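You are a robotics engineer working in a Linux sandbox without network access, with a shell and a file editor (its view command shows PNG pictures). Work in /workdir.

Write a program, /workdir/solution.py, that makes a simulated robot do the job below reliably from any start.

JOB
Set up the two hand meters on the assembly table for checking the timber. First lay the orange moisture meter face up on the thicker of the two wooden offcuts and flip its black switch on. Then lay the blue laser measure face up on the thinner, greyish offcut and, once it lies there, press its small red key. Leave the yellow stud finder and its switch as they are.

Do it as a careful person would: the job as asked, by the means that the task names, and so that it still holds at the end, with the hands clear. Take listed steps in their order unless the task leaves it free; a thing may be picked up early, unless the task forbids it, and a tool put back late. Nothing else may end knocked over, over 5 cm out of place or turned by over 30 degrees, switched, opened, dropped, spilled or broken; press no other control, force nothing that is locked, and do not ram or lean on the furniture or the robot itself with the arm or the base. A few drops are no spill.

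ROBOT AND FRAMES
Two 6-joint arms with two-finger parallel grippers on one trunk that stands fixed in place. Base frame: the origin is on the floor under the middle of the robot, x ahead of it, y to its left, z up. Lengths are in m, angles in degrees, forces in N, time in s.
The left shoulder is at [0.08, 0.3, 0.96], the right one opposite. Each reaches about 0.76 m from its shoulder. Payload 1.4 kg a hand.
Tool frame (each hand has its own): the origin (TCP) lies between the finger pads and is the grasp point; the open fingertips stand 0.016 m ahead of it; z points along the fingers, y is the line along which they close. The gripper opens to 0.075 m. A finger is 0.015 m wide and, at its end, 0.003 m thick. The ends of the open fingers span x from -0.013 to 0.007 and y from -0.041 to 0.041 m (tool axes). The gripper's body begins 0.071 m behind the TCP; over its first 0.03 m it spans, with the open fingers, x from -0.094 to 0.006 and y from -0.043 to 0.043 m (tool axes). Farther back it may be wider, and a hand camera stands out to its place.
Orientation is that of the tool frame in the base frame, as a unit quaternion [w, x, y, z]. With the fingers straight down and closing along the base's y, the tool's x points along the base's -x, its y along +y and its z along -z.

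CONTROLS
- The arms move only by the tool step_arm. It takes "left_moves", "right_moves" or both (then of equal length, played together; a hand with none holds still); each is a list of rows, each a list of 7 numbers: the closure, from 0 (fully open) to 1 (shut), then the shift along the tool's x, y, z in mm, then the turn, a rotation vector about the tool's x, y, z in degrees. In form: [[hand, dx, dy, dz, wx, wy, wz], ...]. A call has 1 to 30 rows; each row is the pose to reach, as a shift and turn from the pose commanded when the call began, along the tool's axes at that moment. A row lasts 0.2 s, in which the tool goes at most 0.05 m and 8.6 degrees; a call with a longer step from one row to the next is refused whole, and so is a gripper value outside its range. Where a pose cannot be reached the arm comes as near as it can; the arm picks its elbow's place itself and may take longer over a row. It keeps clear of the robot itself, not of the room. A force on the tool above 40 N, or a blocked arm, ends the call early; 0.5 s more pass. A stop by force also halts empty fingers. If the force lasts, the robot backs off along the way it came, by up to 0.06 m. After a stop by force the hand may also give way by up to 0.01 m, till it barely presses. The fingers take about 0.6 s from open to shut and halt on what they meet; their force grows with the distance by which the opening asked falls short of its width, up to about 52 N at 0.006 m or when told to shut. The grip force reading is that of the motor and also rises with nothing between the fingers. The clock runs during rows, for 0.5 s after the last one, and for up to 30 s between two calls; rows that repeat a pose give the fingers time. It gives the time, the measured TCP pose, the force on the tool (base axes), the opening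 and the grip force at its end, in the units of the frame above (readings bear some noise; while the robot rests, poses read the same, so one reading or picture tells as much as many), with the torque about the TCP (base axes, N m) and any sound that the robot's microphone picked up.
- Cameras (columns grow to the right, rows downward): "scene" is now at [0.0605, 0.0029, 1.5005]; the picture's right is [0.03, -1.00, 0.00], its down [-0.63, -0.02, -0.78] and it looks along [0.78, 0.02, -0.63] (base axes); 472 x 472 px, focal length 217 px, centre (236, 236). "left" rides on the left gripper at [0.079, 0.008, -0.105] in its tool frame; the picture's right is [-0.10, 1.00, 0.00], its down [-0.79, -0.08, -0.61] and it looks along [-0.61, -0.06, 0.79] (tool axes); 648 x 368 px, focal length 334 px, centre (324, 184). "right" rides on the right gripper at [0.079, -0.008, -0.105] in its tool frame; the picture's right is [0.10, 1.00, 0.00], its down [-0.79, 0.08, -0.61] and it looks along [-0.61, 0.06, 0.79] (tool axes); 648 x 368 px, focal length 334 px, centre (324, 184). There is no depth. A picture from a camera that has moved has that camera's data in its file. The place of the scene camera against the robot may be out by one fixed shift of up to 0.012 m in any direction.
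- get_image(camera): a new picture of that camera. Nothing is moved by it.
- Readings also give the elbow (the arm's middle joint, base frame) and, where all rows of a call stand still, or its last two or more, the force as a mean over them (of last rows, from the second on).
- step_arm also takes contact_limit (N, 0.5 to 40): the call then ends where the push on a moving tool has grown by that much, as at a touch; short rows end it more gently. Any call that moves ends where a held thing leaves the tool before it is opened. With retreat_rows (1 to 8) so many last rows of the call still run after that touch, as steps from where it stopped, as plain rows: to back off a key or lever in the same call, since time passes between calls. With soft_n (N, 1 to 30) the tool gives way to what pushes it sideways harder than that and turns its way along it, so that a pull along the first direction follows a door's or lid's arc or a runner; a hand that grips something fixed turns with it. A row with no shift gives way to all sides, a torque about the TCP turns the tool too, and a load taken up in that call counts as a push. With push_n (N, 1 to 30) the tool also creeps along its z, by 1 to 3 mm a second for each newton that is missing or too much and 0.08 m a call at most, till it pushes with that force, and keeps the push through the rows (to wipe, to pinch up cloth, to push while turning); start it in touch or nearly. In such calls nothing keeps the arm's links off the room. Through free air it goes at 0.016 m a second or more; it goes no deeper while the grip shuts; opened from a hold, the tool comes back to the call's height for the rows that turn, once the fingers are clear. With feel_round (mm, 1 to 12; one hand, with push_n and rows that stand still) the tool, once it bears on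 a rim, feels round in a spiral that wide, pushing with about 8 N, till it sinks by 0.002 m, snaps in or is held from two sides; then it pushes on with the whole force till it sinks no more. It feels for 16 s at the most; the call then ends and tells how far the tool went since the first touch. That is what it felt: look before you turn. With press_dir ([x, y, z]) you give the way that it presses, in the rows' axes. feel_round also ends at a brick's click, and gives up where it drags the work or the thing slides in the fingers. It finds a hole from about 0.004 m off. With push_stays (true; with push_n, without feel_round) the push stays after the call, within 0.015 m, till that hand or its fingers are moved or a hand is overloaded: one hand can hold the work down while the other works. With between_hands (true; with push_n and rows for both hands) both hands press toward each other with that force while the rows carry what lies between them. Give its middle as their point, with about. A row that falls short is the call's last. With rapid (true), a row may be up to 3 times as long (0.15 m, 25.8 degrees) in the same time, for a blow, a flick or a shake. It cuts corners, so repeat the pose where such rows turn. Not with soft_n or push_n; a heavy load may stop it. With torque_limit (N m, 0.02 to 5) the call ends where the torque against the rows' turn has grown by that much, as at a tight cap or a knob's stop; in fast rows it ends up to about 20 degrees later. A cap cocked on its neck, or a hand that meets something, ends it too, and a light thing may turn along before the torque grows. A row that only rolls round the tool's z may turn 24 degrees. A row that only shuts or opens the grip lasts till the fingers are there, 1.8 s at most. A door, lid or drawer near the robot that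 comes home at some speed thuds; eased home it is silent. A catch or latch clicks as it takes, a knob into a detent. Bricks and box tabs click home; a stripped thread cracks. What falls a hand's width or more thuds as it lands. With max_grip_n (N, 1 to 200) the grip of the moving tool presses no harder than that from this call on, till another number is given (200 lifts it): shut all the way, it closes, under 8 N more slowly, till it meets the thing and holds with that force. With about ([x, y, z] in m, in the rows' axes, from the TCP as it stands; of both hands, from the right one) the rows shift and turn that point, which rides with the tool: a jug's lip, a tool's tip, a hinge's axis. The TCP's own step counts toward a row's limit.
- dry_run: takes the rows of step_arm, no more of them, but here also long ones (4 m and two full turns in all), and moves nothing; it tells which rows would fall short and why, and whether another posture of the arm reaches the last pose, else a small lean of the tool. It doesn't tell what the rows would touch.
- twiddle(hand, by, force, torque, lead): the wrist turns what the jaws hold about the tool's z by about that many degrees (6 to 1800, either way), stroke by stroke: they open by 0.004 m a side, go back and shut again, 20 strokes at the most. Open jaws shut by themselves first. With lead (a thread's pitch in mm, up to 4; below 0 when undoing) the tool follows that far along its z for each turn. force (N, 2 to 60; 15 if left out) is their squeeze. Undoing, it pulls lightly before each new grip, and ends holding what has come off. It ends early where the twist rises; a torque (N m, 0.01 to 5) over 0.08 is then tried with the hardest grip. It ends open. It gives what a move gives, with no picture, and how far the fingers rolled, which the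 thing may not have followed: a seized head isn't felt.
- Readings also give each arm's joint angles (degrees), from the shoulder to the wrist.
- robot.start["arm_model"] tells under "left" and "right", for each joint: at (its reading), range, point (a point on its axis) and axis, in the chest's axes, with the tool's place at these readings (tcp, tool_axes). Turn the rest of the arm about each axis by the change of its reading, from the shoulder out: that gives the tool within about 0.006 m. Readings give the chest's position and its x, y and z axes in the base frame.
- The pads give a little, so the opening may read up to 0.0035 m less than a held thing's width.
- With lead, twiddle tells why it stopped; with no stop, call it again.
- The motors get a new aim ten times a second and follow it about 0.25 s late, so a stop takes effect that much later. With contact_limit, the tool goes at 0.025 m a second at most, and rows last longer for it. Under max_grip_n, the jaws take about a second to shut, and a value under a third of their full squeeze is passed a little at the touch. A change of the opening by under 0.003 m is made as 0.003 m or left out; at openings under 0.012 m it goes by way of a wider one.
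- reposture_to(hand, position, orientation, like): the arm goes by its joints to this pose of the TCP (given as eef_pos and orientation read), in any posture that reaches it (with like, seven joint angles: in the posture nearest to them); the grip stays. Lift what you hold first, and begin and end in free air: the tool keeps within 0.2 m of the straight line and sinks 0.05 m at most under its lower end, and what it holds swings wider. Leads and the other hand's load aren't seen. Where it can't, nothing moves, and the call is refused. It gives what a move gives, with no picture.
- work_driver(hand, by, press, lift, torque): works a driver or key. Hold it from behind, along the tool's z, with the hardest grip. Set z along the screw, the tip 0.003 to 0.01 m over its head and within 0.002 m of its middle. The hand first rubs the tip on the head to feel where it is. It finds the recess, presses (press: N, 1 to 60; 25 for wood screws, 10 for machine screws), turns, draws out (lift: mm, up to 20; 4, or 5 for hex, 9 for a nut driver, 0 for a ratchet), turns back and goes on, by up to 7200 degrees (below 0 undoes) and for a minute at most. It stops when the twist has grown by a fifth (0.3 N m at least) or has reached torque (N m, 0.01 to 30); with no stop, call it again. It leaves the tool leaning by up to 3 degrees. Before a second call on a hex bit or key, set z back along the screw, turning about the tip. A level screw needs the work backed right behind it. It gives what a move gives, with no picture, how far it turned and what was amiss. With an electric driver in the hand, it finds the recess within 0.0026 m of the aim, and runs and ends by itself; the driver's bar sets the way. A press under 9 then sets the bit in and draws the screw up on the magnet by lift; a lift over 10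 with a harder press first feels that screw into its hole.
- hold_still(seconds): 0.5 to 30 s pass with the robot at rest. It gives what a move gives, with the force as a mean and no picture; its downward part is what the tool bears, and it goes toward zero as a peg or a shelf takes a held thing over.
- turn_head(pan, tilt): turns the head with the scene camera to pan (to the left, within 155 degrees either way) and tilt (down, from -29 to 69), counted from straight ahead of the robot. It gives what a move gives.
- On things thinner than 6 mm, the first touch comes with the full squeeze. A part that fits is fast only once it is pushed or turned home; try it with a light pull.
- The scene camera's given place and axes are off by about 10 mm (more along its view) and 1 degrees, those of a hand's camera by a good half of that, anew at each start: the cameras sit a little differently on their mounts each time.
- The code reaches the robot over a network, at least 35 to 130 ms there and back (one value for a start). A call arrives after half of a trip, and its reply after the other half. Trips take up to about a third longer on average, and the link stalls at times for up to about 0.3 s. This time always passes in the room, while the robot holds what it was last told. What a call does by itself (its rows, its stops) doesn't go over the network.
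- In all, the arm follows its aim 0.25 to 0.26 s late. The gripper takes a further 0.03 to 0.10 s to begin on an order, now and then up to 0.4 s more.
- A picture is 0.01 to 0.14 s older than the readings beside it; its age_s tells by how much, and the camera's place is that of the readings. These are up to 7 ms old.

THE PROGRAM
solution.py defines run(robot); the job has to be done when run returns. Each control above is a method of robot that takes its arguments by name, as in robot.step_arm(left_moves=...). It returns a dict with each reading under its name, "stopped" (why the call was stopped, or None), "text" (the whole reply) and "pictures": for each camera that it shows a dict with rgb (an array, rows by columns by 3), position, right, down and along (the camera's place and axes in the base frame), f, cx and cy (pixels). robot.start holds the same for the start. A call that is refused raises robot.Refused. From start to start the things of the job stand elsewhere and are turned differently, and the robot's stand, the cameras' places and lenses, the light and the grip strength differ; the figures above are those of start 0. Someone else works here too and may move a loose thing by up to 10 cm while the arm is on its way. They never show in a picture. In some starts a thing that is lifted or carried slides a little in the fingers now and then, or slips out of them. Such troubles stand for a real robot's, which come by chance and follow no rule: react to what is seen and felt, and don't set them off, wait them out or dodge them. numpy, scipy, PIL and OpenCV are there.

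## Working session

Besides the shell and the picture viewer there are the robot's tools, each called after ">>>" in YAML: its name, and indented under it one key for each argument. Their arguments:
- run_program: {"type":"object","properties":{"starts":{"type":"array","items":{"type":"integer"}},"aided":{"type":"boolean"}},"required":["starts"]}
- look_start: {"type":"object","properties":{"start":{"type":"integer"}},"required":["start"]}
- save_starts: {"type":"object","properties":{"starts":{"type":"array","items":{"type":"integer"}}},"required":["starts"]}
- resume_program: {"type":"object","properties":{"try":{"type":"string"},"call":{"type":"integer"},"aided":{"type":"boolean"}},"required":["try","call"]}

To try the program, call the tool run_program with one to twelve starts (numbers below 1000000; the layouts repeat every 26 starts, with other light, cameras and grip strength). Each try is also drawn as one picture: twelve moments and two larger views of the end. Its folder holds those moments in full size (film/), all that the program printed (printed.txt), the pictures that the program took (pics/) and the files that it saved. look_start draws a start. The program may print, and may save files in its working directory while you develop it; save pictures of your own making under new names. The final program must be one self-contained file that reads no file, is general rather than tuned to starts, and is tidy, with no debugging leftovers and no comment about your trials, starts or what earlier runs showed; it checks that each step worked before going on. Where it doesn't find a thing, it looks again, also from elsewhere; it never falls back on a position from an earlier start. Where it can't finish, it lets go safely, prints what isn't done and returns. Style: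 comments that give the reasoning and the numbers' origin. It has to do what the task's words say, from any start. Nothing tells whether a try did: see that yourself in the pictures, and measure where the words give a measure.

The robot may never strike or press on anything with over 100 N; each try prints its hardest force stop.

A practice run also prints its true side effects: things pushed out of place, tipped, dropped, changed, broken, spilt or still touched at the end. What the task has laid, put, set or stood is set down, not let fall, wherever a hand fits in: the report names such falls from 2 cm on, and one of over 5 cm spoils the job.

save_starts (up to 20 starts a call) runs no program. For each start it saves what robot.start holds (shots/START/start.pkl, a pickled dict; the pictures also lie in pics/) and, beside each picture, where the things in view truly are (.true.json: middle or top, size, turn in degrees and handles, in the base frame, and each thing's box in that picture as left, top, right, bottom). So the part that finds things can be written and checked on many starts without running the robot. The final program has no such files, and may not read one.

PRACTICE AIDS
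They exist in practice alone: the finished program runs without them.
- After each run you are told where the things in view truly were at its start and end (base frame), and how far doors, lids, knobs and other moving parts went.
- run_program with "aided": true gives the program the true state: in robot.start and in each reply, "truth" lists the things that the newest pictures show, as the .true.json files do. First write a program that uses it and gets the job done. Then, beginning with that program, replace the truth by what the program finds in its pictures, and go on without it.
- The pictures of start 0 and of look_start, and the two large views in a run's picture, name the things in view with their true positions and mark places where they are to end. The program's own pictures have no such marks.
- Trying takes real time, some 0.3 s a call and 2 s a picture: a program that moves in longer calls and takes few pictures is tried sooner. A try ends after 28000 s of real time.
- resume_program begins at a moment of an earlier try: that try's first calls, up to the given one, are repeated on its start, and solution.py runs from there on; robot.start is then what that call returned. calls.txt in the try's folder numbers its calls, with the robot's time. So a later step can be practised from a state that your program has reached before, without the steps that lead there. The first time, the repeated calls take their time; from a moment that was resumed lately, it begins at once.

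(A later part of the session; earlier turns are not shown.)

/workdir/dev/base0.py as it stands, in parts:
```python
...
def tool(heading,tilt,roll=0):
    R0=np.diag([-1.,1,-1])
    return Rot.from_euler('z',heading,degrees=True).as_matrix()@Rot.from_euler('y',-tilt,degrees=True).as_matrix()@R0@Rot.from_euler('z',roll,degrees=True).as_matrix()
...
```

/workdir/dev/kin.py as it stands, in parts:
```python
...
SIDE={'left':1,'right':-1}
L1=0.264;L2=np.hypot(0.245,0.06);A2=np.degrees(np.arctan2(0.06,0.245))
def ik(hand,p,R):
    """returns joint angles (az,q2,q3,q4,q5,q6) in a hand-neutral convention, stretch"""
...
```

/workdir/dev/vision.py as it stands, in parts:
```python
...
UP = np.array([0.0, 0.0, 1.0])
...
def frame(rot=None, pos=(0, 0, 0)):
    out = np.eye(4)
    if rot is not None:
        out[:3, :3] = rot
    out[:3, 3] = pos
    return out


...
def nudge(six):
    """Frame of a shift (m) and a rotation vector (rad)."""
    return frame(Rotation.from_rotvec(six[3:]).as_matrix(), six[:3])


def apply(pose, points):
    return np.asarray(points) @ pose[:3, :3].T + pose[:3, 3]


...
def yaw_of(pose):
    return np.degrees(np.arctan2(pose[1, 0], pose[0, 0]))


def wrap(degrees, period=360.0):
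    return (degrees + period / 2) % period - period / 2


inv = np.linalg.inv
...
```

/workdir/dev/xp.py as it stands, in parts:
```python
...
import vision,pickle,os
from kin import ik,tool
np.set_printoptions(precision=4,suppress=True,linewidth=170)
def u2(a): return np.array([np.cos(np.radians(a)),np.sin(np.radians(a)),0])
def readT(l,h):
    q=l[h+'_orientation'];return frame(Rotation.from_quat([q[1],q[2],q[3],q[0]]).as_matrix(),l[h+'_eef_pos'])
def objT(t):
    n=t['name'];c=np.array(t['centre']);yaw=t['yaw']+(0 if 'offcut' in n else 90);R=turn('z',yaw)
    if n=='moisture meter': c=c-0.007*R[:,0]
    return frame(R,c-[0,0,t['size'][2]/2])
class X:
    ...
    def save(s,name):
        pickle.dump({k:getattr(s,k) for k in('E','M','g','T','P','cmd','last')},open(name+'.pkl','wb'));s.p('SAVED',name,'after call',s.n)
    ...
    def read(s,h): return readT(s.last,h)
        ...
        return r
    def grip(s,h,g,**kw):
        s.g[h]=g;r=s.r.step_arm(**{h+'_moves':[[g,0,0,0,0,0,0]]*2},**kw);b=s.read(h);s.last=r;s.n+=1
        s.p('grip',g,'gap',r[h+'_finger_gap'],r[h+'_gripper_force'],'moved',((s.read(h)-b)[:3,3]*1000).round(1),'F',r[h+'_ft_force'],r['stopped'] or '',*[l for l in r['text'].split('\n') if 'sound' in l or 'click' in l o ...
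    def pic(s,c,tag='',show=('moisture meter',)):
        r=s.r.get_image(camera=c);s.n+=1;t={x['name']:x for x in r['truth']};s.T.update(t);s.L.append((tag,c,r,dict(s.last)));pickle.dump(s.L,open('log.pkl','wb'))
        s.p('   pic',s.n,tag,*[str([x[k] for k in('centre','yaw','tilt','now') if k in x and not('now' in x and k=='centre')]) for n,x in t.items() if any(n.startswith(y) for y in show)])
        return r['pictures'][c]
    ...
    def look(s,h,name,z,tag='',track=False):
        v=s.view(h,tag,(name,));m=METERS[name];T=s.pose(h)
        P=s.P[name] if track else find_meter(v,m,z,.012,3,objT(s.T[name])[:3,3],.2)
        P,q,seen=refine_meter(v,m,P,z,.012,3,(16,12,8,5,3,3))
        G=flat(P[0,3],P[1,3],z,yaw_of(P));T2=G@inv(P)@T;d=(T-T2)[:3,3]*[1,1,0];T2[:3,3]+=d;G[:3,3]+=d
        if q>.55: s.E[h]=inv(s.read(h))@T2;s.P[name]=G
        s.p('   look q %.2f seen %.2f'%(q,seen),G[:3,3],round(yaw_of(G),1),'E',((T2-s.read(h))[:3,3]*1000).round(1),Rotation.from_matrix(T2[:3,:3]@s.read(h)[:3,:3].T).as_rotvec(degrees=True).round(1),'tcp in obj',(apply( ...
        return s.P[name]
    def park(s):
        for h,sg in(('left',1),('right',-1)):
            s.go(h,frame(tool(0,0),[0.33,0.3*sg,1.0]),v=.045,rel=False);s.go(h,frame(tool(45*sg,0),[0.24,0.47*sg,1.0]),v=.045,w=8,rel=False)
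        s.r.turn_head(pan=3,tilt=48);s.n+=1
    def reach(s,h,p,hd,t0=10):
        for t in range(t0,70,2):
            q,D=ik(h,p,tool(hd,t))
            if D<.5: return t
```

View /workdir/z.png

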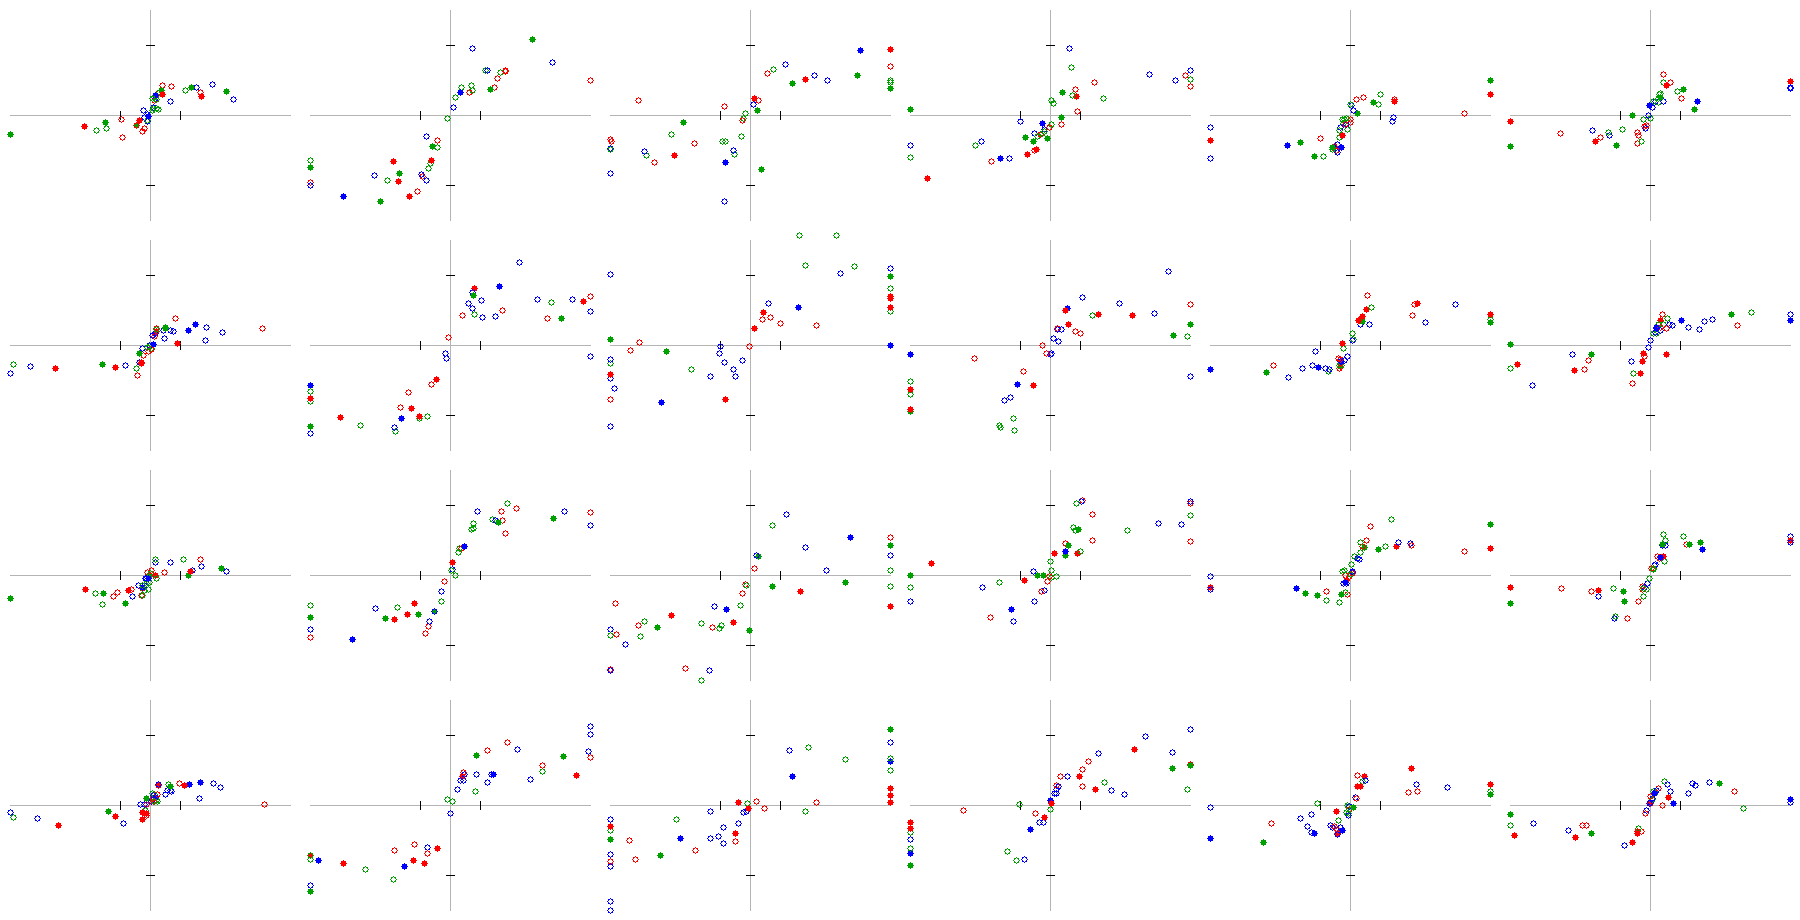

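```bash
cd /workdir/dev && cat >> kin.py <<'E'
def fk(hand,q):
    az,q2,q3,q4,side,roll=np.radians(q);e=q2+q3-np.radians(A2);out=np.pi-q2-q3-q4
    r=L1*np.sin(q2)+L2*np.sin(e)+.074*np.sin(out)+.02;dz=L1*np.cos(q2)+L2*np.cos(e)-.074*np.cos(out)
    z=np.array([np.cos(side)*np.sin(out),np.sin(side),-np.cos(side)*np.cos(out)]);x0=np.array([-np.cos(out),0,-np.sin(out)])
    x=np.cos(roll)*x0+np.sin(roll)*np.cross(z,x0);Rz=Rot.from_euler('z',az).as_matrix()
    T=np.eye(4);T[:3,:3]=Rz@np.c_[x,np.cross(z,x),z];T[:3,3]=[0.06,0.3*SIDE[hand],0.96]+Rz@([r,0,dz]+.1663*z+.044*x);return T
E
cat > t13.py <<'E'
from xp import *
from kin import fk
import glob
for f in sorted(glob.glob('../runs/013*/moves.pkl')):
    D=pickle.load(open(f,'rb'))
    for h in('right','left'):
        d=[x for x in D if x[0]==h];qc=np.array([ik(h,x[1][:3,3],x[1][:3,:3])[0] for x in d]);qr=np.array([ik(h,x[2][:3,3],x[2][:3,:3])[0] for x in d]);P=np.array([x[2][:3,3] for x in d])
        def pred(t): return np.clip(qr[:-1],qc[1:]+t[6:]-t[:6],qc[1:]+t[6:]+t[:6])
        r=least_squares(lambda t:(pred(t)-qr[1:]).ravel(),np.r_[.3,.8,.5,.5,.3,.3,np.zeros(6)])
        e=lambda t:(np.array([fk(h,q)[:3,3] for q in pred(t)])-P[1:])*1000
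        print(h,r.x.round(2),'rms none',e(np.zeros(12)).std(0).round(1),'fit',e(r.x).std(0).round(1),'nominal',np.sqrt((e(np.r_[.27,.8,.55,.55,.35,.38,np.zeros(6)])**2).mean(0)).round(1))
        if h=='right' and '103' in f:
            for i in range(22): print((qc[i+1]-qr[i]).round(1),(qr[i+1]-qr[i]).round(1),(qc[i+1]-qr[i+1]).round(1),e(r.x)[i].round(1),d[i+1][4:6])
E
python3 t13.py
```

```text
right [ 0.24  0.76  0.52  0.46  0.31  0.31 -0.09  0.18 -0.07 -0.01  0.14 -0.03] rms none [1.3 1.4 3.8] fit [0.6 0.6 1.4] nominal [0.7 0.7 1.8]
[ 0.2  1.8 -3.2  1.5  0.  -0.2] [-0.1  1.2 -2.5  1.   0.1 -0. ] [ 0.2  0.6 -0.7  0.5 -0.1 -0.2] [0.7 0.3 0.9] (np.float64(0.03), 0)
[ 0.2 -0.4  0.8  0.  -0.1 -0.2] [-0.1  0.1  0.1  0.2  0.1 -0.2] [ 0.2 -0.5  0.7 -0.1 -0.2 -0.1] [0.3 0.6 0.4] (np.float64(0.01), 0)
[-0.4 -0.6  0.2  0.4  0.2 -0.6] [-0.3 -0.1  0.2  0.1  0.2 -0.6] [-0.2 -0.5  0.1  0.3  0.  -0. ] [1.  0.  0.2] (np.float64(0.01), 4)
[ 0.2  0.4 -0.5  0.1 -0.2  0.3] [ 0.1 -0.   0.  -0.1 -0.1  0.1] [ 0.1  0.4 -0.6  0.2 -0.1  0.2] [-0.  -0.9  0.3] (np.float64(0.01), 0)
[ 0.1  0.1  0.1 -0.2 -0.1  0.2] [ 0.  0. -0.  0.  0.  0.] [ 0.1  0.1  0.1 -0.2 -0.1  0.2] [ 0.   0.  -0.1] (np.float64(0.003), 0)
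[ 0.7 -4.8  6.9 -2.  -0.5  0.7] [ 0.3 -3.9  6.2 -1.3 -0.1  0.2] [ 0.4 -1.   0.7 -0.7 -0.5  0.5] [0.3 0.8 0. ] (np.float64(0.03), 0)
[ 0.4 -0.9  0.3 -0.3 -0.5  0.5] [-0.  -0.   0.1 -0.1  0.  -0.1] [ 0.4 -0.9  0.2 -0.3 -0.5  0.6] [-0.   0.8  0.2] (np.float64(0.03), 0)
[-0.3 -1.9 -2.5  0.9  5.6 -6.2] [-0.3 -1.2 -1.9  0.6  5.3 -6.2] [-0.1 -0.7 -0.6  0.3  0.3 -0.1] [ 1.2  1.4 -0.9] (np.float64(0.03), 4)
[  1.5  -2.5   2.6  -2.3 -11.2  12.1] [  1.2  -1.7   2.1  -1.9 -10.6  11.7] [ 0.4 -0.9  0.5 -0.4 -0.6  0.4] [ 0.1  0.1 -0. ] (np.float64(0.003), 0)
[ 2.1  5.  -8.2  4.2  1.4 -1.4] [ 1.6  4.5 -7.7  3.7  1.5 -1.1] [ 0.4  0.5 -0.5  0.5 -0.1 -0.3] [-0.2 -0.   0.9] (np.float64(0.003), 0)
[ 0.3  1.5 -1.9  0.9  0.  -0.4] [-0.   1.1 -1.5  0.5  0.1 -0.1] [ 0.3  0.4 -0.4  0.4 -0.1 -0.3] [-0.1 -0.1  1.5] (np.float64(0.03), 0)
[ -0.9   9.8 -11.6   4.5   1.5  -1.6] [ -0.6   9.3 -11.2   4.    1.2  -1.3] [-0.3  0.5 -0.3  0.6  0.2 -0.3] [-0.4 -1.5 -0.1] (np.float64(0.03), 0)
[ 0.7  3.4 -9.2  6.5 -0.4  0.5] [ 0.5  2.7 -8.4  5.9  0.   0.3] [ 0.2  0.7 -0.8  0.6 -0.4  0.2] [ 0.7 -1.3  0.5] (np.float64(0.003), 0)
[ 0.2  0.7 -0.8  0.6 -0.4  0.2] [-0.  -0.2  0.4 -0.3  0.1  0. ] [ 0.2  1.  -1.2  1.  -0.5  0.2] [0.4 0.1 0.5] (np.float64(0.003), 0)
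[-0.1 -8.3 18.7 -9.7 -0.3 -0. ] [-0.1 -7.3 18.2 -9.3 -0.2 -0. ] [ 0.  -1.   0.5 -0.4 -0.2 -0. ] [-0.1  1.3  1.4] (np.float64(0.003), 0)
[-1.8  1.7 -3.5  0.7  1.  -1.4] [-1.6  1.1 -2.9  0.   0.8 -1.1] [-0.2  0.6 -0.6  0.7  0.2 -0.3] [-0.3 -0.7  0.1] (np.float64(0.01), 0)
[-0.1 -0.9  2.2 -0.5  0.1 -0.1] [ 0.  -0.1  1.6 -0.2 -0.1  0.1] [-0.1 -0.8  0.6 -0.3  0.1 -0.2] [-0.5 -0.1 -1. ] (np.float64(0.003), 0)
[-2.2 -1.7  1.9 -0.7  1.5 -1.8] [-2.  -0.8  1.4 -0.2  1.3 -1.4] [-0.2 -0.9  0.5 -0.6  0.2 -0.4] [0.7 0.  0.9] (np.float64(0.03), 4)
[-0.2 -1.1  0.6 -0.5  0.2 -0.4] [0. 0. 0. 0. 0. 0.] [-0.2 -1.1  0.6 -0.5  0.2 -0.4] [ 0.  -0.3  1.4] (np.float64(0.03), 0)
[ 1.7  1.8 -3.7  0.9 -1.   1. ] [ 1.4  1.2 -3.9  0.9 -0.7  0.8] [ 0.3  0.6  0.2  0.1 -0.3  0.2] [-0.1  0.1 -3.7] (np.float64(0.03), 0)
[ 1.2 -6.6  9.9 -2.5 -0.9  0.9] [ 0.9 -5.9  9.5 -2.  -0.3  0.6] [ 0.3 -0.7  0.5 -0.4 -0.6  0.3] [ 0.7 -0.2 -1.7] (np.float64(0.01), 0)
[ 0.3  1.2 -7.5  5.7 -0.6  0.3] [-0.   0.6 -7.   5.2 -0.1  0. ] [ 0.3  0.6 -0.5  0.5 -0.5  0.3] [ 0.  -0.1 -0.3] (np.float64(0.01), 0)
left [ 0.25  0.77  0.56  0.57  0.39  0.31  0.05  0.2  -0.25  0.19 -0.08  0.  ] rms none [1.4 1.3 4. ] fit [0.5 0.6 1.2] nominal [0.6 0.6 1.3]
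right [ 0.19  0.74  0.55  0.48  0.36  0.4   0.09 -0.1   0.34 -0.26 -0.12 -0.05] rms none [1.2 1.1 3.7] fit [0.6 0.6 1.6] nominal [0.7 0.8 1.8]
left [ 0.17  0.74  0.52  0.49  0.29  0.27 -0.04  0.12  0.07 -0.03  0.    0.1 ] rms none [1.5 0.9 3.4] fit [0.5 0.7 0.9] nominal [0.5 0.8 1.5]
```

```bash
cd /workdir/dev && python3 - <<'E'
s=open('xp.py').read()
s=s.replace("from kin import ik,tool","from kin import ik,tool,fk\nPLAY=np.array([.21,.75,.54,.5,.34,.32])")
s=s.replace("    def grip(s,h,g","""    def mv(s,h,T,g=None,v=.03,w=5.5,hold=0,tag='',ff=1,rel=0,**kw):
        Ts=T if isinstance(T,list) else [T];A=s.read(h);b=A;path=[]
        if g is not None: s.g[h]=g
        for T in Ts:
            Tr=T@inv(s.E[h]);D=inv(A)@Tr;d=D[:3,3];rv=Rotation.from_matrix(D[:3,:3]).as_rotvec()
            n=int(min(30-hold,max(1,np.ceil(np.linalg.norm(d)/v),np.ceil(np.degrees(np.linalg.norm(rv))/w))))
            path+=[A@nudge(np.r_[d,rv]*k/n) for k in range(1,n+1)];A=Tr
        q=ik(h,b[:3,3],b[:3,:3])[0];rows=[]
        for P in path:
            qd=ik(h,P[:3,3],P[:3,:3])[0];qc=qd+ff*PLAY*np.clip((qd-q)/.1,-1,1);q=np.clip(q,qc-PLAY,qc+PLAY);C=fk(h,qc);D=inv(s.cmd[h])@C
            rows.append([float(x) for x in(s.g[h],*D[:3,3]*1000,*Rotation.from_matrix(D[:3,:3]).as_rotvec(degrees=True))])
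        r=s.r.step_arm(**{h+'_moves':rows+rows[-1:]*hold},**kw);s.last=r;s.n+=1;s.cmd[h]=C;m=s.read(h)
        s.p(f'{tag:8s}',h[0],'n',len(rows),'step',((Tr-b)[:3,3]*1000).round(1),'miss',((m-Tr)[:3,3]*1000).round(1),Rotation.from_matrix(m[:3,:3]@Tr[:3,:3].T).as_rotvec(degrees=True).round(1),'D %.3f'%ik(h,C[:3,3],C[:3,:3])[1],'F',r[h+'_ft_force'],'gap',r[h+'_finger_gap'],r['stopped'] or '',*[l for l in r['text'].split('\\n') if 'sound' in l or 'click' in l or 'heard' in l])
        if r['stopped']: s.cmd[h]=m
        return r
    def sync(s,tryname,call):
        # commanded pose of a resumed try: replay its rows
        import json
        pass
    def grip(s,h,g""")
open('xp.py','w').write(s)
E
cd ..; cat > solution.py <<'E'
import sys;sys.path.insert(0,'/workdir/dev')
from xp import *
def run(robot):
    x=X(robot);x.park();x.pic('scene');h='right';n='moisture meter'
    x.mv(h,frame(tool(0,15),[.36,-.3,1.06]))
    P=objT(x.T[n]);hd=wrap(yaw_of(P)-25,180)+25
    p=P[:3,3]-.13*u2(hd)+.14*UP;x.mv(h,frame(tool(hd,x.reach(h,p,hd)),p))
    P=x.look(h,n,.9,'far');hd=wrap(yaw_of(P)-25,180)+25;t=40
    at=lambda a,z:frame(tool(hd,t),apply(P,[a,0,z]))
    x.mv(h,at(-.07,.08));P=x.look(h,n,.9,'near');hd=wrap(yaw_of(P)-25,180)+25;x.save('near')
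    x.mv(h,at(-.062,.052),g=1,v=.01,hold=2);P=x.look(h,n,.9,'near',True)
    for a in np.arange(-.048,-.005,.006):
        x.mv(h,at(a,.050),v=.003,tag='%.3f'%a);x.pic(h)
E
```

```text
(no output)
```

>>> run_program:
  starts: [103]
  aided: true

```text
start 103: the program ran to its end; ended at 28 s after 29 calls; force stops 0; side effects: damp meter switch is still touched; picture: runs/014_start103/film.png
truly, at the start (base frame, m): moisture meter middle [0.555, -0.021, 0.914], turned -100.0 degrees; stud offcut middle [0.596, -0.144, 0.919], turned 2.0 degrees; laser measure middle [0.508, 0.09, 0.914], turned 58.0 degrees; floor plank offcut middle [0.569, 0.257, 0.91], turned 3.0 degrees; stud finder middle [0.702, 0.068, 0.915], turned -156.0 degrees; smoke detector middle [0.61, -0.302, 0.918], turned -90.0 degrees; smoke detector battery cover middle [0.634, -0.302, 0.939], turned to -0.0 degrees (shut 0.0, open 110.0); wire nut middle [0.536, -0.337, 0.687], turned -73.0 degrees; wire nut middle [0.537, -0.375, 0.687], turned -104.0 degrees; dry cell middle [0.557, -0.216, 0.681], turned -89.0 degrees; dust cloth middle [0.624, 0.499, 0.902], its own corners [[0.494, 0.616, 0.901], [0.505, 0.377, 0.902], [0.747, 0.387, 0.901], [0.735, 0.622, 0.901]], 100% lying open; dry cell middle [0.558, -0.143, 0.681], turned -87.0 degrees; batteries drawer middle [0.654, -0.25, 0.7], slid to 0.0 (shut 0.0, open 0.34); dry cell middle [0.558, -0.073, 0.681], turned -86.0 degrees; magnetic catch middle [0.572, 0.644, 0.68], turned -96.0 degrees
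truly, at the end (base frame, m): moisture meter middle [0.591, -0.025, 0.914], turned -100.0 degrees; stud offcut middle [0.596, -0.144, 0.919], turned 2.0 degrees; moisture meter switch middle [0.559, -0.02, 0.939], turned to 0.1 degrees (shut 0.0, open 50.0); laser measure middle [0.508, 0.09, 0.914], turned 58.0 degrees; floor plank offcut middle [0.569, 0.257, 0.91], turned 3.0 degrees; laser measure m button middle [0.518, 0.084, 0.932], slid to -0.0 (shut 0.0, open 0.004); stud finder middle [0.702, 0.068, 0.915], turned -156.0 degrees; stud finder switch middle [0.7, 0.072, 0.941], turned to -0.0 degrees (shut 0.0, open 50.0); smoke detector middle [0.61, -0.302, 0.918], turned -90.0 degrees; smoke detector battery cover middle [0.634, -0.302, 0.939], turned to -0.0 degrees (shut 0.0, open 110.0); blackened bulb middle [0.85, 0.05, 1.013], turned -90.0 degrees; spare lamp holder middle [0.85, -0.13, 0.925], turned -90.0 degrees; new bulb middle [0.85, -0.13, 0.983], turned -90.0 degrees; batteries drawer middle [0.654, -0.25, 0.7], slid to 0.0 (shut 0.0, open 0.34); dust cloth middle [0.624, 0.499, 0.902], its own corners [[0.494, 0.616, 0.901], [0.505, 0.377, 0.902], [0.747, 0.387, 0.901], [0.735, 0.622, 0.901]], 100% lying open
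truly, parts that move: smoke detector battery cover turns from 0 (shut) to 110 (open) degrees: -0 at the start, -0 to -0 on the way, -0 at the end; batteries drawer slides from 0 (shut) to 340 (open) mm: 0 at the start, 0 to 0 on the way, 0 at the end; moisture meter switch turns from 0 (shut) to 50 (open) degrees: -0 at the start, -0 to 0.1 on the way, 0.1 at the end; laser measure m button slides from 0 (shut) to 4 (open) mm: -0 at the start, -0 to -0 on the way, -0 at the end; smoke detector test button slides from 0 (shut) to 4 (open) mm: -0 at the start, -0 to -0 on the way, -0 at the end; bulb test board switch turns from 0 (shut) to 50 (open) degrees: -0 at the start, -0 to -0 on the way, -0 at the end; stud finder switch turns from 0 (shut) to 50 (open) degrees: -0 at the start, -0 to -0 on the way, -0 at the end
```

```bash
cd /workdir/runs; d=$(ls -d 0* | tail -1); echo $d; tail -n +6 $d/log.txt | cut -c1-200
```

```text
014_start103
         r n 9 step [121.1 168.   60.7] miss [ 1.1 -0.8 -1.8] [0.1 0.3 0. ] D 0.432 F [-0.7, -0.9, -0.5] gap 0.075 
         r n 11 step [ 59.  303.6 -18.2] miss [-1.2  0.3  0.4] [0.  0.1 0.2] D 0.500 F [-7.0, -9.7, -6.8] gap 0.075 
   pic 9 far [[0.555, -0.021, 0.914], -100.0, 0] [-0.0]
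   look q 1.00 seen 1.00 [ 0.5425 -0.0117  0.9   ] -9.1 E [ 0.   0.  -3.3] [-1.8  0.6 -0. ] tcp in obj [-124.4   -5.   137.1]
         r n 3 step [ 54.1  -3.8 -57.1] miss [ 0.5 -0.2 -4.5] [-0.2  0.6 -0. ] D 0.468 F [-1.3, -0.6, 1.1] gap 0.075 
   pic 11 near [[0.555, -0.021, 0.914], -100.0, 0] [-0.0]
   look q 0.72 seen 1.00 [ 0.5445 -0.0153  0.9   ] -9.1 E [ 0.4  0.  -4.3] [-2.3  0.7 -0.2] tcp in obj [-72.1   3.   74.5]
SAVED near after call 11
         r n 3 step [  9.4  -4.7 -22.5] miss [ 0.1 -0.9 -2.9] [-0.3  0.3  0.2] D 0.455 F [3.0, 4.6, 0.5] gap 0.0 
   pic 13 near [[0.555, -0.021, 0.914], -100.0, 0] [-0.0]
   look q 1.00 seen 0.56 [ 0.5442 -0.0153  0.9   ] -9.1 E [ 0.4  0.1 -5.4] [-2.5  1.4 -0.2] tcp in obj [-61.5  -0.8  48. ]
-0.048   r n 5 step [13.3 -1.4  2. ] miss [ 0.7  0.2 -0.9] [0.3 0.  0.1] D 0.461 F [-3.7, -3.5, -1.6] gap 0.0 
   pic 15  [[0.555, -0.021, 0.914], -100.0, 0] [-0.0]
-0.042   r n 2 step [ 5.3 -1.1  0.9] miss [-1.5 -0.7 -1.1] [-0.3  0.3 -0. ] D 0.465 F [-6.9, -4.2, -2.3] gap 0.0 
   pic 17  [[0.556, -0.021, 0.914], -100.0, 0] [0.0]
-0.036   r n 3 step [ 7.4 -0.3  1.1] miss [-0.2  0.9 -0.8] [-0.1  0.2  0.2] D 0.468 F [-8.1, -7.1, -3.0] gap 0.0 
   pic 19  [[0.563, -0.022, 0.914], -100.0, 0] [0.0]
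-0.030   r n 3 step [ 6.1 -1.8  0.8] miss [-1.   0.2 -0.5] [0.1 0.4 0.2] D 0.471 F [-7.4, -5.4, -2.7] gap 0.0 
   pic 21  [[0.568, -0.023, 0.914], -100.0, 0] [0.0]
-0.024   r n 3 step [ 6.9 -1.2  0.5] miss [-0.9 -0.6 -0.4] [-0.1  0.3  0.1] D 0.474 F [-5.6, -4.3, -1.8] gap 0.0 
   pic 23  [[0.575, -0.024, 0.914], -100.0, 0] [0.1]
-0.018   r n 3 step [ 6.9 -0.3  0.4] miss [-1.   0.3 -0.2] [-0.   0.5  0.2] D 0.478 F [-2.0, 0.0, -0.1] gap 0.0 
   pic 25  [[0.58, -0.024, 0.914], -100.0, 0] [0.1]
-0.012   r n 3 step [ 6.9 -1.3  0.2] miss [ 0.7  0.9 -0.5] [-0.1 -0.2  0.2] D 0.481 F [-5.8, -4.2, -1.5] gap 0.0 
   pic 27  [[0.588, -0.025, 0.914], -100.0, 0] [0.1]
-0.006   r n 2 step [ 5.2 -1.8  0.5] miss [-1.7  0.8 -0.5] [0.1 0.4 0.4] D 0.485 F [-7.6, -4.0, -0.9] gap 0.0 
   pic 29  [[0.591, -0.025, 0.914], -100.0, 0] [0.1]
```

```bash
cd /workdir/dev && cat >> kin.py <<'E'
def jac(hand,q):
    T=fk(hand,q);J=[]
    for j in range(6):
        d=np.zeros(6);d[j]=.01;U=fk(hand,q+d);J.append(np.r_[U[:3,3]-T[:3,3],Rot.from_matrix(U[:3,:3]@T[:3,:3].T).as_rotvec()]/np.radians(.01))
    return np.array(J).T
E
cat > t14.py <<'E'
from xp import *
from kin import jac
import glob
for f in sorted(glob.glob('../runs/013*/moves.pkl')):
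    D=pickle.load(open(f,'rb'))
    for h in('right','left'):
        A=[];b=[]
        for x in [x for x in D if x[0]==h]:
            qc=ik(h,x[1][:3,3],x[1][:3,:3])[0];qr=ik(h,x[2][:3,3],x[2][:3,:3])[0];M=-inv(jac(h,qr).T)[:3]*np.radians(qc-qr);A.append(np.c_[M,np.eye(3)]);b.append(x[6])
        A=np.vstack(A);b=np.concatenate(b);k=np.linalg.lstsq(A,b,rcond=None)[0];print(h,k.round(1),(A@k-b).std().round(2),b.std().round(2))
# loaded poses: push experiment
L=pickle.load(open('../runs/012_start103/log.pkl','rb'))
for t,c,r,l in L[3:]:
    T=readT(l,'right');q=ik('right',T[:3,3],T[:3,:3])[0];print((-jac('right',q).T@np.r_[l['right_ft_force'],l['right_ft_torque']]).round(2))
E
python3 t14.py
```

```text
right [46.4 55.3 15.  22.6 -3.1  6.4 -1.3 -0.  -0.9] 2.12 3.58
left [ 77.7  94.6 -38.5  49.2   5.9 -14.8  -1.5   0.1  -1. ] 2.2 3.63
right [33.2 70.2 15.5  5.7 19.4  4.5  0.8 -0.1  0.3] 1.86 3.55
left [39.5 78.8 10.7 -2.1  2.9 21.4 -0.4 -0.  -0.4] 1.86 3.86
[-0.21 -0.53 -1.07 -0.85 -0.05  0.09]
[ 0.63 -0.59 -2.43 -2.22  0.27  0.29]
[-0.19  0.41 -0.93 -1.22  0.08  0.14]
[-0.93  2.21  2.02  0.93 -0.08 -0.17]
[-0.24  1.58  0.02 -0.86  0.18  0.1 ]
[-0.46  1.46 -0.39 -1.19  0.06  0.11]
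[-0.99  3.34  1.88  0.24  0.08 -0.01]
[-0.4   1.88 -0.62 -1.7   0.21  0.17]
[ 0.09  2.38 -0.24 -1.55  0.35  0.2 ]
[-0.75  3.12  0.49 -1.2   0.12  0.14]
[-0.35  3.43 -0.24 -2.21  0.38  0.29]
```

```bash
cd /workdir; ls; ls dev runs; cat dev/kin.py; cat dev/xp.py; cat solution.py
```

```text
dev
m0.png
m1.png
pics
runs
shots
solution.py
start0
tab.py
z.png
z2.png
dev:
__pycache__
base0.py
cams.pkl
fit0.py
k0.py
k1.py
keep.pkl
kin.py
mont.py
mounts.pkl
t1.py
t10.py
t11.py
t12.py
t13.py
t14.py
t2.py
t3.py
t4.py
t5.py
t6.py
t7.py
t7.txt
t8.py
t9.py
tv.py
vision.py
xp.py

runs:
002_start1
004_start0
005_start9
006_start9
007_start101
007_start102
007_start103
007_start104
007_start105
007_start106
007_start107
007_start108
007_start109
007_start110
007_start111
007_start112
008_start106
009_start106
010_start103
010_start110
011_start103
012_start103
013_start103
013_start110
014_start103
import numpy as np
from scipy.spatial.transform import Rotation as Rot
np.set_printoptions(precision=4,suppress=True,linewidth=160)
SIDE={'left':1,'right':-1}
L1=0.264;L2=np.hypot(0.245,0.06);A2=np.degrees(np.arctan2(0.06,0.245))
def ik(hand,p,R):
    """returns joint angles (az,q2,q3,q4,q5,q6) in a hand-neutral convention, stretch"""
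    C=p-0.1663*R[:,2]-0.044*R[:,0]
    d=C-np.array([0.06,0.3*SIDE[hand],0.96])
    az=np.arctan2(d[1],d[0]);r=np.hypot(d[0],d[1])-0.02
    Rz=Rot.from_euler('z',az).as_matrix();M=Rz.T@R
    z=M[:,2]
    side=np.arcsin(np.clip(z[1],-1,1))
    out=np.arctan2(z[0],-z[2])   # outward pitch of wrist link
    W=np.array([r-0.074*np.sin(out),d[2]+0.074*np.cos(out)])
    D=np.linalg.norm(W)
    x0=np.array([-np.cos(out),0,-np.sin(out)]);y0=np.cross(z,x0)
    roll=np.arctan2(M[:,0]@y0,M[:,0]@x0)
    c=np.clip((L1**2+D**2-L2**2)/(2*L1*D),-1,1)
    q2=np.degrees(np.arctan2(W[0],W[1])-np.arccos(c))
    ce=np.clip((D**2-L1**2-L2**2)/(2*L1*L2),-1,1)
    q3=np.degrees(np.arccos(ce))+A2
    q4=180-np.degrees(out)-q2-q3
    return np.array([np.degrees(az),q2,q3,q4,np.degrees(side),np.degrees(roll)]),D
def tool(heading,tilt,roll=0):
    R0=np.diag([-1.,1,-1])
    return Rot.from_euler('z',heading,degrees=True).as_matrix()@Rot.from_euler('y',-tilt,degrees=True).as_matrix()@R0@Rot.from_euler('z',roll,degrees=True).as_matrix()
def fk(hand,q):
    az,q2,q3,q4,side,roll=np.radians(q);e=q2+q3-np.radians(A2);out=np.pi-q2-q3-q4
    r=L1*np.sin(q2)+L2*np.sin(e)+.074*np.sin(out)+.02;dz=L1*np.cos(q2)+L2*np.cos(e)-.074*np.cos(out)
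    z=np.array([np.cos(side)*np.sin(out),np.sin(side),-np.cos(side)*np.cos(out)]);x0=np.array([-np.cos(out),0,-np.sin(out)])
    x=np.cos(roll)*x0+np.sin(roll)*np.cross(z,x0);Rz=Rot.from_euler('z',az).as_matrix()
    T=np.eye(4);T[:3,:3]=Rz@np.c_[x,np.cross(z,x),z];T[:3,3]=[0.06,0.3*SIDE[hand],0.96]+Rz@([r,0,dz]+.1663*z+.044*x);return T
def jac(hand,q):
    T=fk(hand,q);J=[]
    for j in range(6):
        d=np.zeros(6);d[j]=.01;U=fk(hand,q+d);J.append(np.r_[U[:3,3]-T[:3,3],Rot.from_matrix(U[:3,:3]@T[:3,:3].T).as_rotvec()]/np.radians(.01))
    return np.array(J).T
"""experiment helpers"""
from vision import *
import vision,pickle,os
from kin import ik,tool,fk
PLAY=np.array([.21,.75,.54,.5,.34,.32])
np.set_printoptions(precision=4,suppress=True,linewidth=170)
def u2(a): return np.array([np.cos(np.radians(a)),np.sin(np.radians(a)),0])
def readT(l,h):
    q=l[h+'_orientation'];return frame(Rotation.from_quat([q[1],q[2],q[3],q[0]]).as_matrix(),l[h+'_eef_pos'])
def objT(t):
    n=t['name'];c=np.array(t['centre']);yaw=t['yaw']+(0 if 'offcut' in n else 90);R=turn('z',yaw)
    if n=='moisture meter': c=c-0.007*R[:,0]
    return frame(R,c-[0,0,t['size'][2]/2])
class X:
    def __init__(s,robot,state=None):
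        s.r=robot;s.last=robot.start;s.f=open('log.txt','w');s.E={h:np.eye(4) for h in('left','right')};s.M={};s.g={'left':0,'right':0};s.T={};s.P={};s.L=[];s.n=0
        s.cmd={h:readT(robot.start,h) for h in s.E} if 'left_eef_pos' in robot.start else None
        if state: s.__dict__.update(pickle.load(open(state,'rb')))
    def save(s,name):
        pickle.dump({k:getattr(s,k) for k in('E','M','g','T','P','cmd','last')},open(name+'.pkl','wb'));s.p('SAVED',name,'after call',s.n)
    def p(s,*a): print(*a,file=s.f,flush=True)
    def read(s,h): return readT(s.last,h)
    def pose(s,h): return s.read(h)@s.E[h]
    def go(s,h,T,g=None,v=.03,w=7,hold=0,rel=True,tag='',**kw):
        Tr=T@inv(s.E[h]);A=s.read(h) if rel else s.cmd[h];D=inv(A)@Tr
        if g is not None: s.g[h]=g
        d=D[:3,3];rv=Rotation.from_matrix(D[:3,:3]).as_rotvec(degrees=True)
        n=int(min(30-hold,max(1,np.ceil(np.linalg.norm(d)/v),np.ceil(np.linalg.norm(rv)/w))))
        rows=[[float(x) for x in(s.g[h],*(d*1000*k/n),*(rv*k/n))] for k in list(range(1,n+1))+[n]*hold]
        b=s.read(h);r=s.r.step_arm(**{h+'_moves':rows},**kw);s.last=r;s.n+=1;s.cmd[h]=s.cmd[h]@D;m=s.read(h)
        s.p(f'{tag:8s}',h[0],'n',n,'step',((Tr-b)[:3,3]*1000).round(1),'miss',((m-Tr)[:3,3]*1000).round(1),Rotation.from_matrix(m[:3,:3]@Tr[:3,:3].T).as_rotvec(degrees=True).round(1),'r-c',((m-s.cmd[h])[:3,3]*1000).round(1),'D %.3f'%ik(h,s.cmd[h][:3,3],s.cmd[h][:3,:3])[1],'F',r[h+'_ft_force'],'gap',r[h+'_finger_gap'],r['stopped'] or '',*[l for l in r['text'].split('\n') if 'sound' in l or 'click' in l or 'heard' in l])
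        if r['stopped']: s.cmd[h]=m
        return r
    def mv(s,h,T,g=None,v=.03,w=5.5,hold=0,tag='',ff=1,rel=0,**kw):
        Ts=T if isinstance(T,list) else [T];A=s.read(h);b=A;path=[]
        if g is not None: s.g[h]=g
        for T in Ts:
            Tr=T@inv(s.E[h]);D=inv(A)@Tr;d=D[:3,3];rv=Rotation.from_matrix(D[:3,:3]).as_rotvec()
            n=int(min(30-hold,max(1,np.ceil(np.linalg.norm(d)/v),np.ceil(np.degrees(np.linalg.norm(rv))/w))))
            path+=[A@nudge(np.r_[d,rv]*k/n) for k in range(1,n+1)];A=Tr
        q=ik(h,b[:3,3],b[:3,:3])[0];rows=[]
        for P in path:
            qd=ik(h,P[:3,3],P[:3,:3])[0];qc=qd+ff*PLAY*np.clip((qd-q)/.1,-1,1);q=np.clip(q,qc-PLAY,qc+PLAY);C=fk(h,qc);D=inv(s.cmd[h])@C
            rows.append([float(x) for x in(s.g[h],*D[:3,3]*1000,*Rotation.from_matrix(D[:3,:3]).as_rotvec(degrees=True))])
        r=s.r.step_arm(**{h+'_moves':rows+rows[-1:]*hold},**kw);s.last=r;s.n+=1;s.cmd[h]=C;m=s.read(h)
        s.p(f'{tag:8s}',h[0],'n',len(rows),'step',((Tr-b)[:3,3]*1000).round(1),'miss',((m-Tr)[:3,3]*1000).round(1),Rotation.from_matrix(m[:3,:3]@Tr[:3,:3].T).as_rotvec(degrees=True).round(1),'D %.3f'%ik(h,C[:3,3],C[:3,:3])[1],'F',r[h+'_ft_force'],'gap',r[h+'_finger_gap'],r['stopped'] or '',*[l for l in r['text'].split('\n') if 'sound' in l or 'click' in l or 'heard' in l])
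        if r['stopped']: s.cmd[h]=m
        return r
    def sync(s,tryname,call):
        # commanded pose of a resumed try: replay its rows
        import json
        pass
    def grip(s,h,g,**kw):
        s.g[h]=g;r=s.r.step_arm(**{h+'_moves':[[g,0,0,0,0,0,0]]*2},**kw);b=s.read(h);s.last=r;s.n+=1
        s.p('grip',g,'gap',r[h+'_finger_gap'],r[h+'_gripper_force'],'moved',((s.read(h)-b)[:3,3]*1000).round(1),'F',r[h+'_ft_force'],r['stopped'] or '',*[l for l in r['text'].split('\n') if 'sound' in l or 'click' in l or 'heard' in l]);return r
    def pic(s,c,tag='',show=('moisture meter',)):
        r=s.r.get_image(camera=c);s.n+=1;t={x['name']:x for x in r['truth']};s.T.update(t);s.L.append((tag,c,r,dict(s.last)));pickle.dump(s.L,open('log.pkl','wb'))
        s.p('   pic',s.n,tag,*[str([x[k] for k in('centre','yaw','tilt','now') if k in x and not('now' in x and k=='centre')]) for n,x in t.items() if any(n.startswith(y) for y in show)])
        return r['pictures'][c]
    def view(s,h,tag='',show=('moisture meter',)):
        p=s.pic(h,tag,show)
        if h not in s.M:
            v=View(p,camera_frame(p));s.M[h],q=fit_mount(v,v.logs.mean(2),inv(s.read(h))@v.pose)
        T=s.pose(h);v=View(p,T@s.M[h])
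        for k in(-1,1): v.cover(apply(T,finger(FINGER_HULL,k,s.last[h+'_finger_gap'])),3)
        v.cover(apply(T,PALM),3);v.classify();return v
    def look(s,h,name,z,tag='',track=False):
        v=s.view(h,tag,(name,));m=METERS[name];T=s.pose(h)
        P=s.P[name] if track else find_meter(v,m,z,.012,3,objT(s.T[name])[:3,3],.2)
        P,q,seen=refine_meter(v,m,P,z,.012,3,(16,12,8,5,3,3))
        G=flat(P[0,3],P[1,3],z,yaw_of(P));T2=G@inv(P)@T;d=(T-T2)[:3,3]*[1,1,0];T2[:3,3]+=d;G[:3,3]+=d
        if q>.55: s.E[h]=inv(s.read(h))@T2;s.P[name]=G
        s.p('   look q %.2f seen %.2f'%(q,seen),G[:3,3],round(yaw_of(G),1),'E',((T2-s.read(h))[:3,3]*1000).round(1),Rotation.from_matrix(T2[:3,:3]@s.read(h)[:3,:3].T).as_rotvec(degrees=True).round(1),'tcp in obj',(apply(inv(G),T2[:3,3])*1000).round(1))
        return s.P[name]
    def park(s):
        for h,sg in(('left',1),('right',-1)):
            s.go(h,frame(tool(0,0),[0.33,0.3*sg,1.0]),v=.045,rel=False);s.go(h,frame(tool(45*sg,0),[0.24,0.47*sg,1.0]),v=.045,w=8,rel=False)
        s.r.turn_head(pan=3,tilt=48);s.n+=1
    def reach(s,h,p,hd,t0=10):
        for t in range(t0,70,2):
            q,D=ik(h,p,tool(hd,t))
            if D<.5: return t
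import sys;sys.path.insert(0,'/workdir/dev')
from xp import *
def run(robot):
    x=X(robot);x.park();x.pic('scene');h='right';n='moisture meter'
    x.mv(h,frame(tool(0,15),[.36,-.3,1.06]))
    P=objT(x.T[n]);hd=wrap(yaw_of(P)-25,180)+25
    p=P[:3,3]-.13*u2(hd)+.14*UP;x.mv(h,frame(tool(hd,x.reach(h,p,hd)),p))
    P=x.look(h,n,.9,'far');hd=wrap(yaw_of(P)-25,180)+25;t=40
    at=lambda a,z:frame(tool(hd,t),apply(P,[a,0,z]))
    x.mv(h,at(-.07,.08));P=x.look(h,n,.9,'near');hd=wrap(yaw_of(P)-25,180)+25;x.save('near')
    x.mv(h,at(-.062,.052),g=1,v=.01,hold=2);P=x.look(h,n,.9,'near',True)
    for a in np.arange(-.048,-.005,.006):
        x.mv(h,at(a,.050),v=.003,tag='%.3f'%a);x.pic(h)
```

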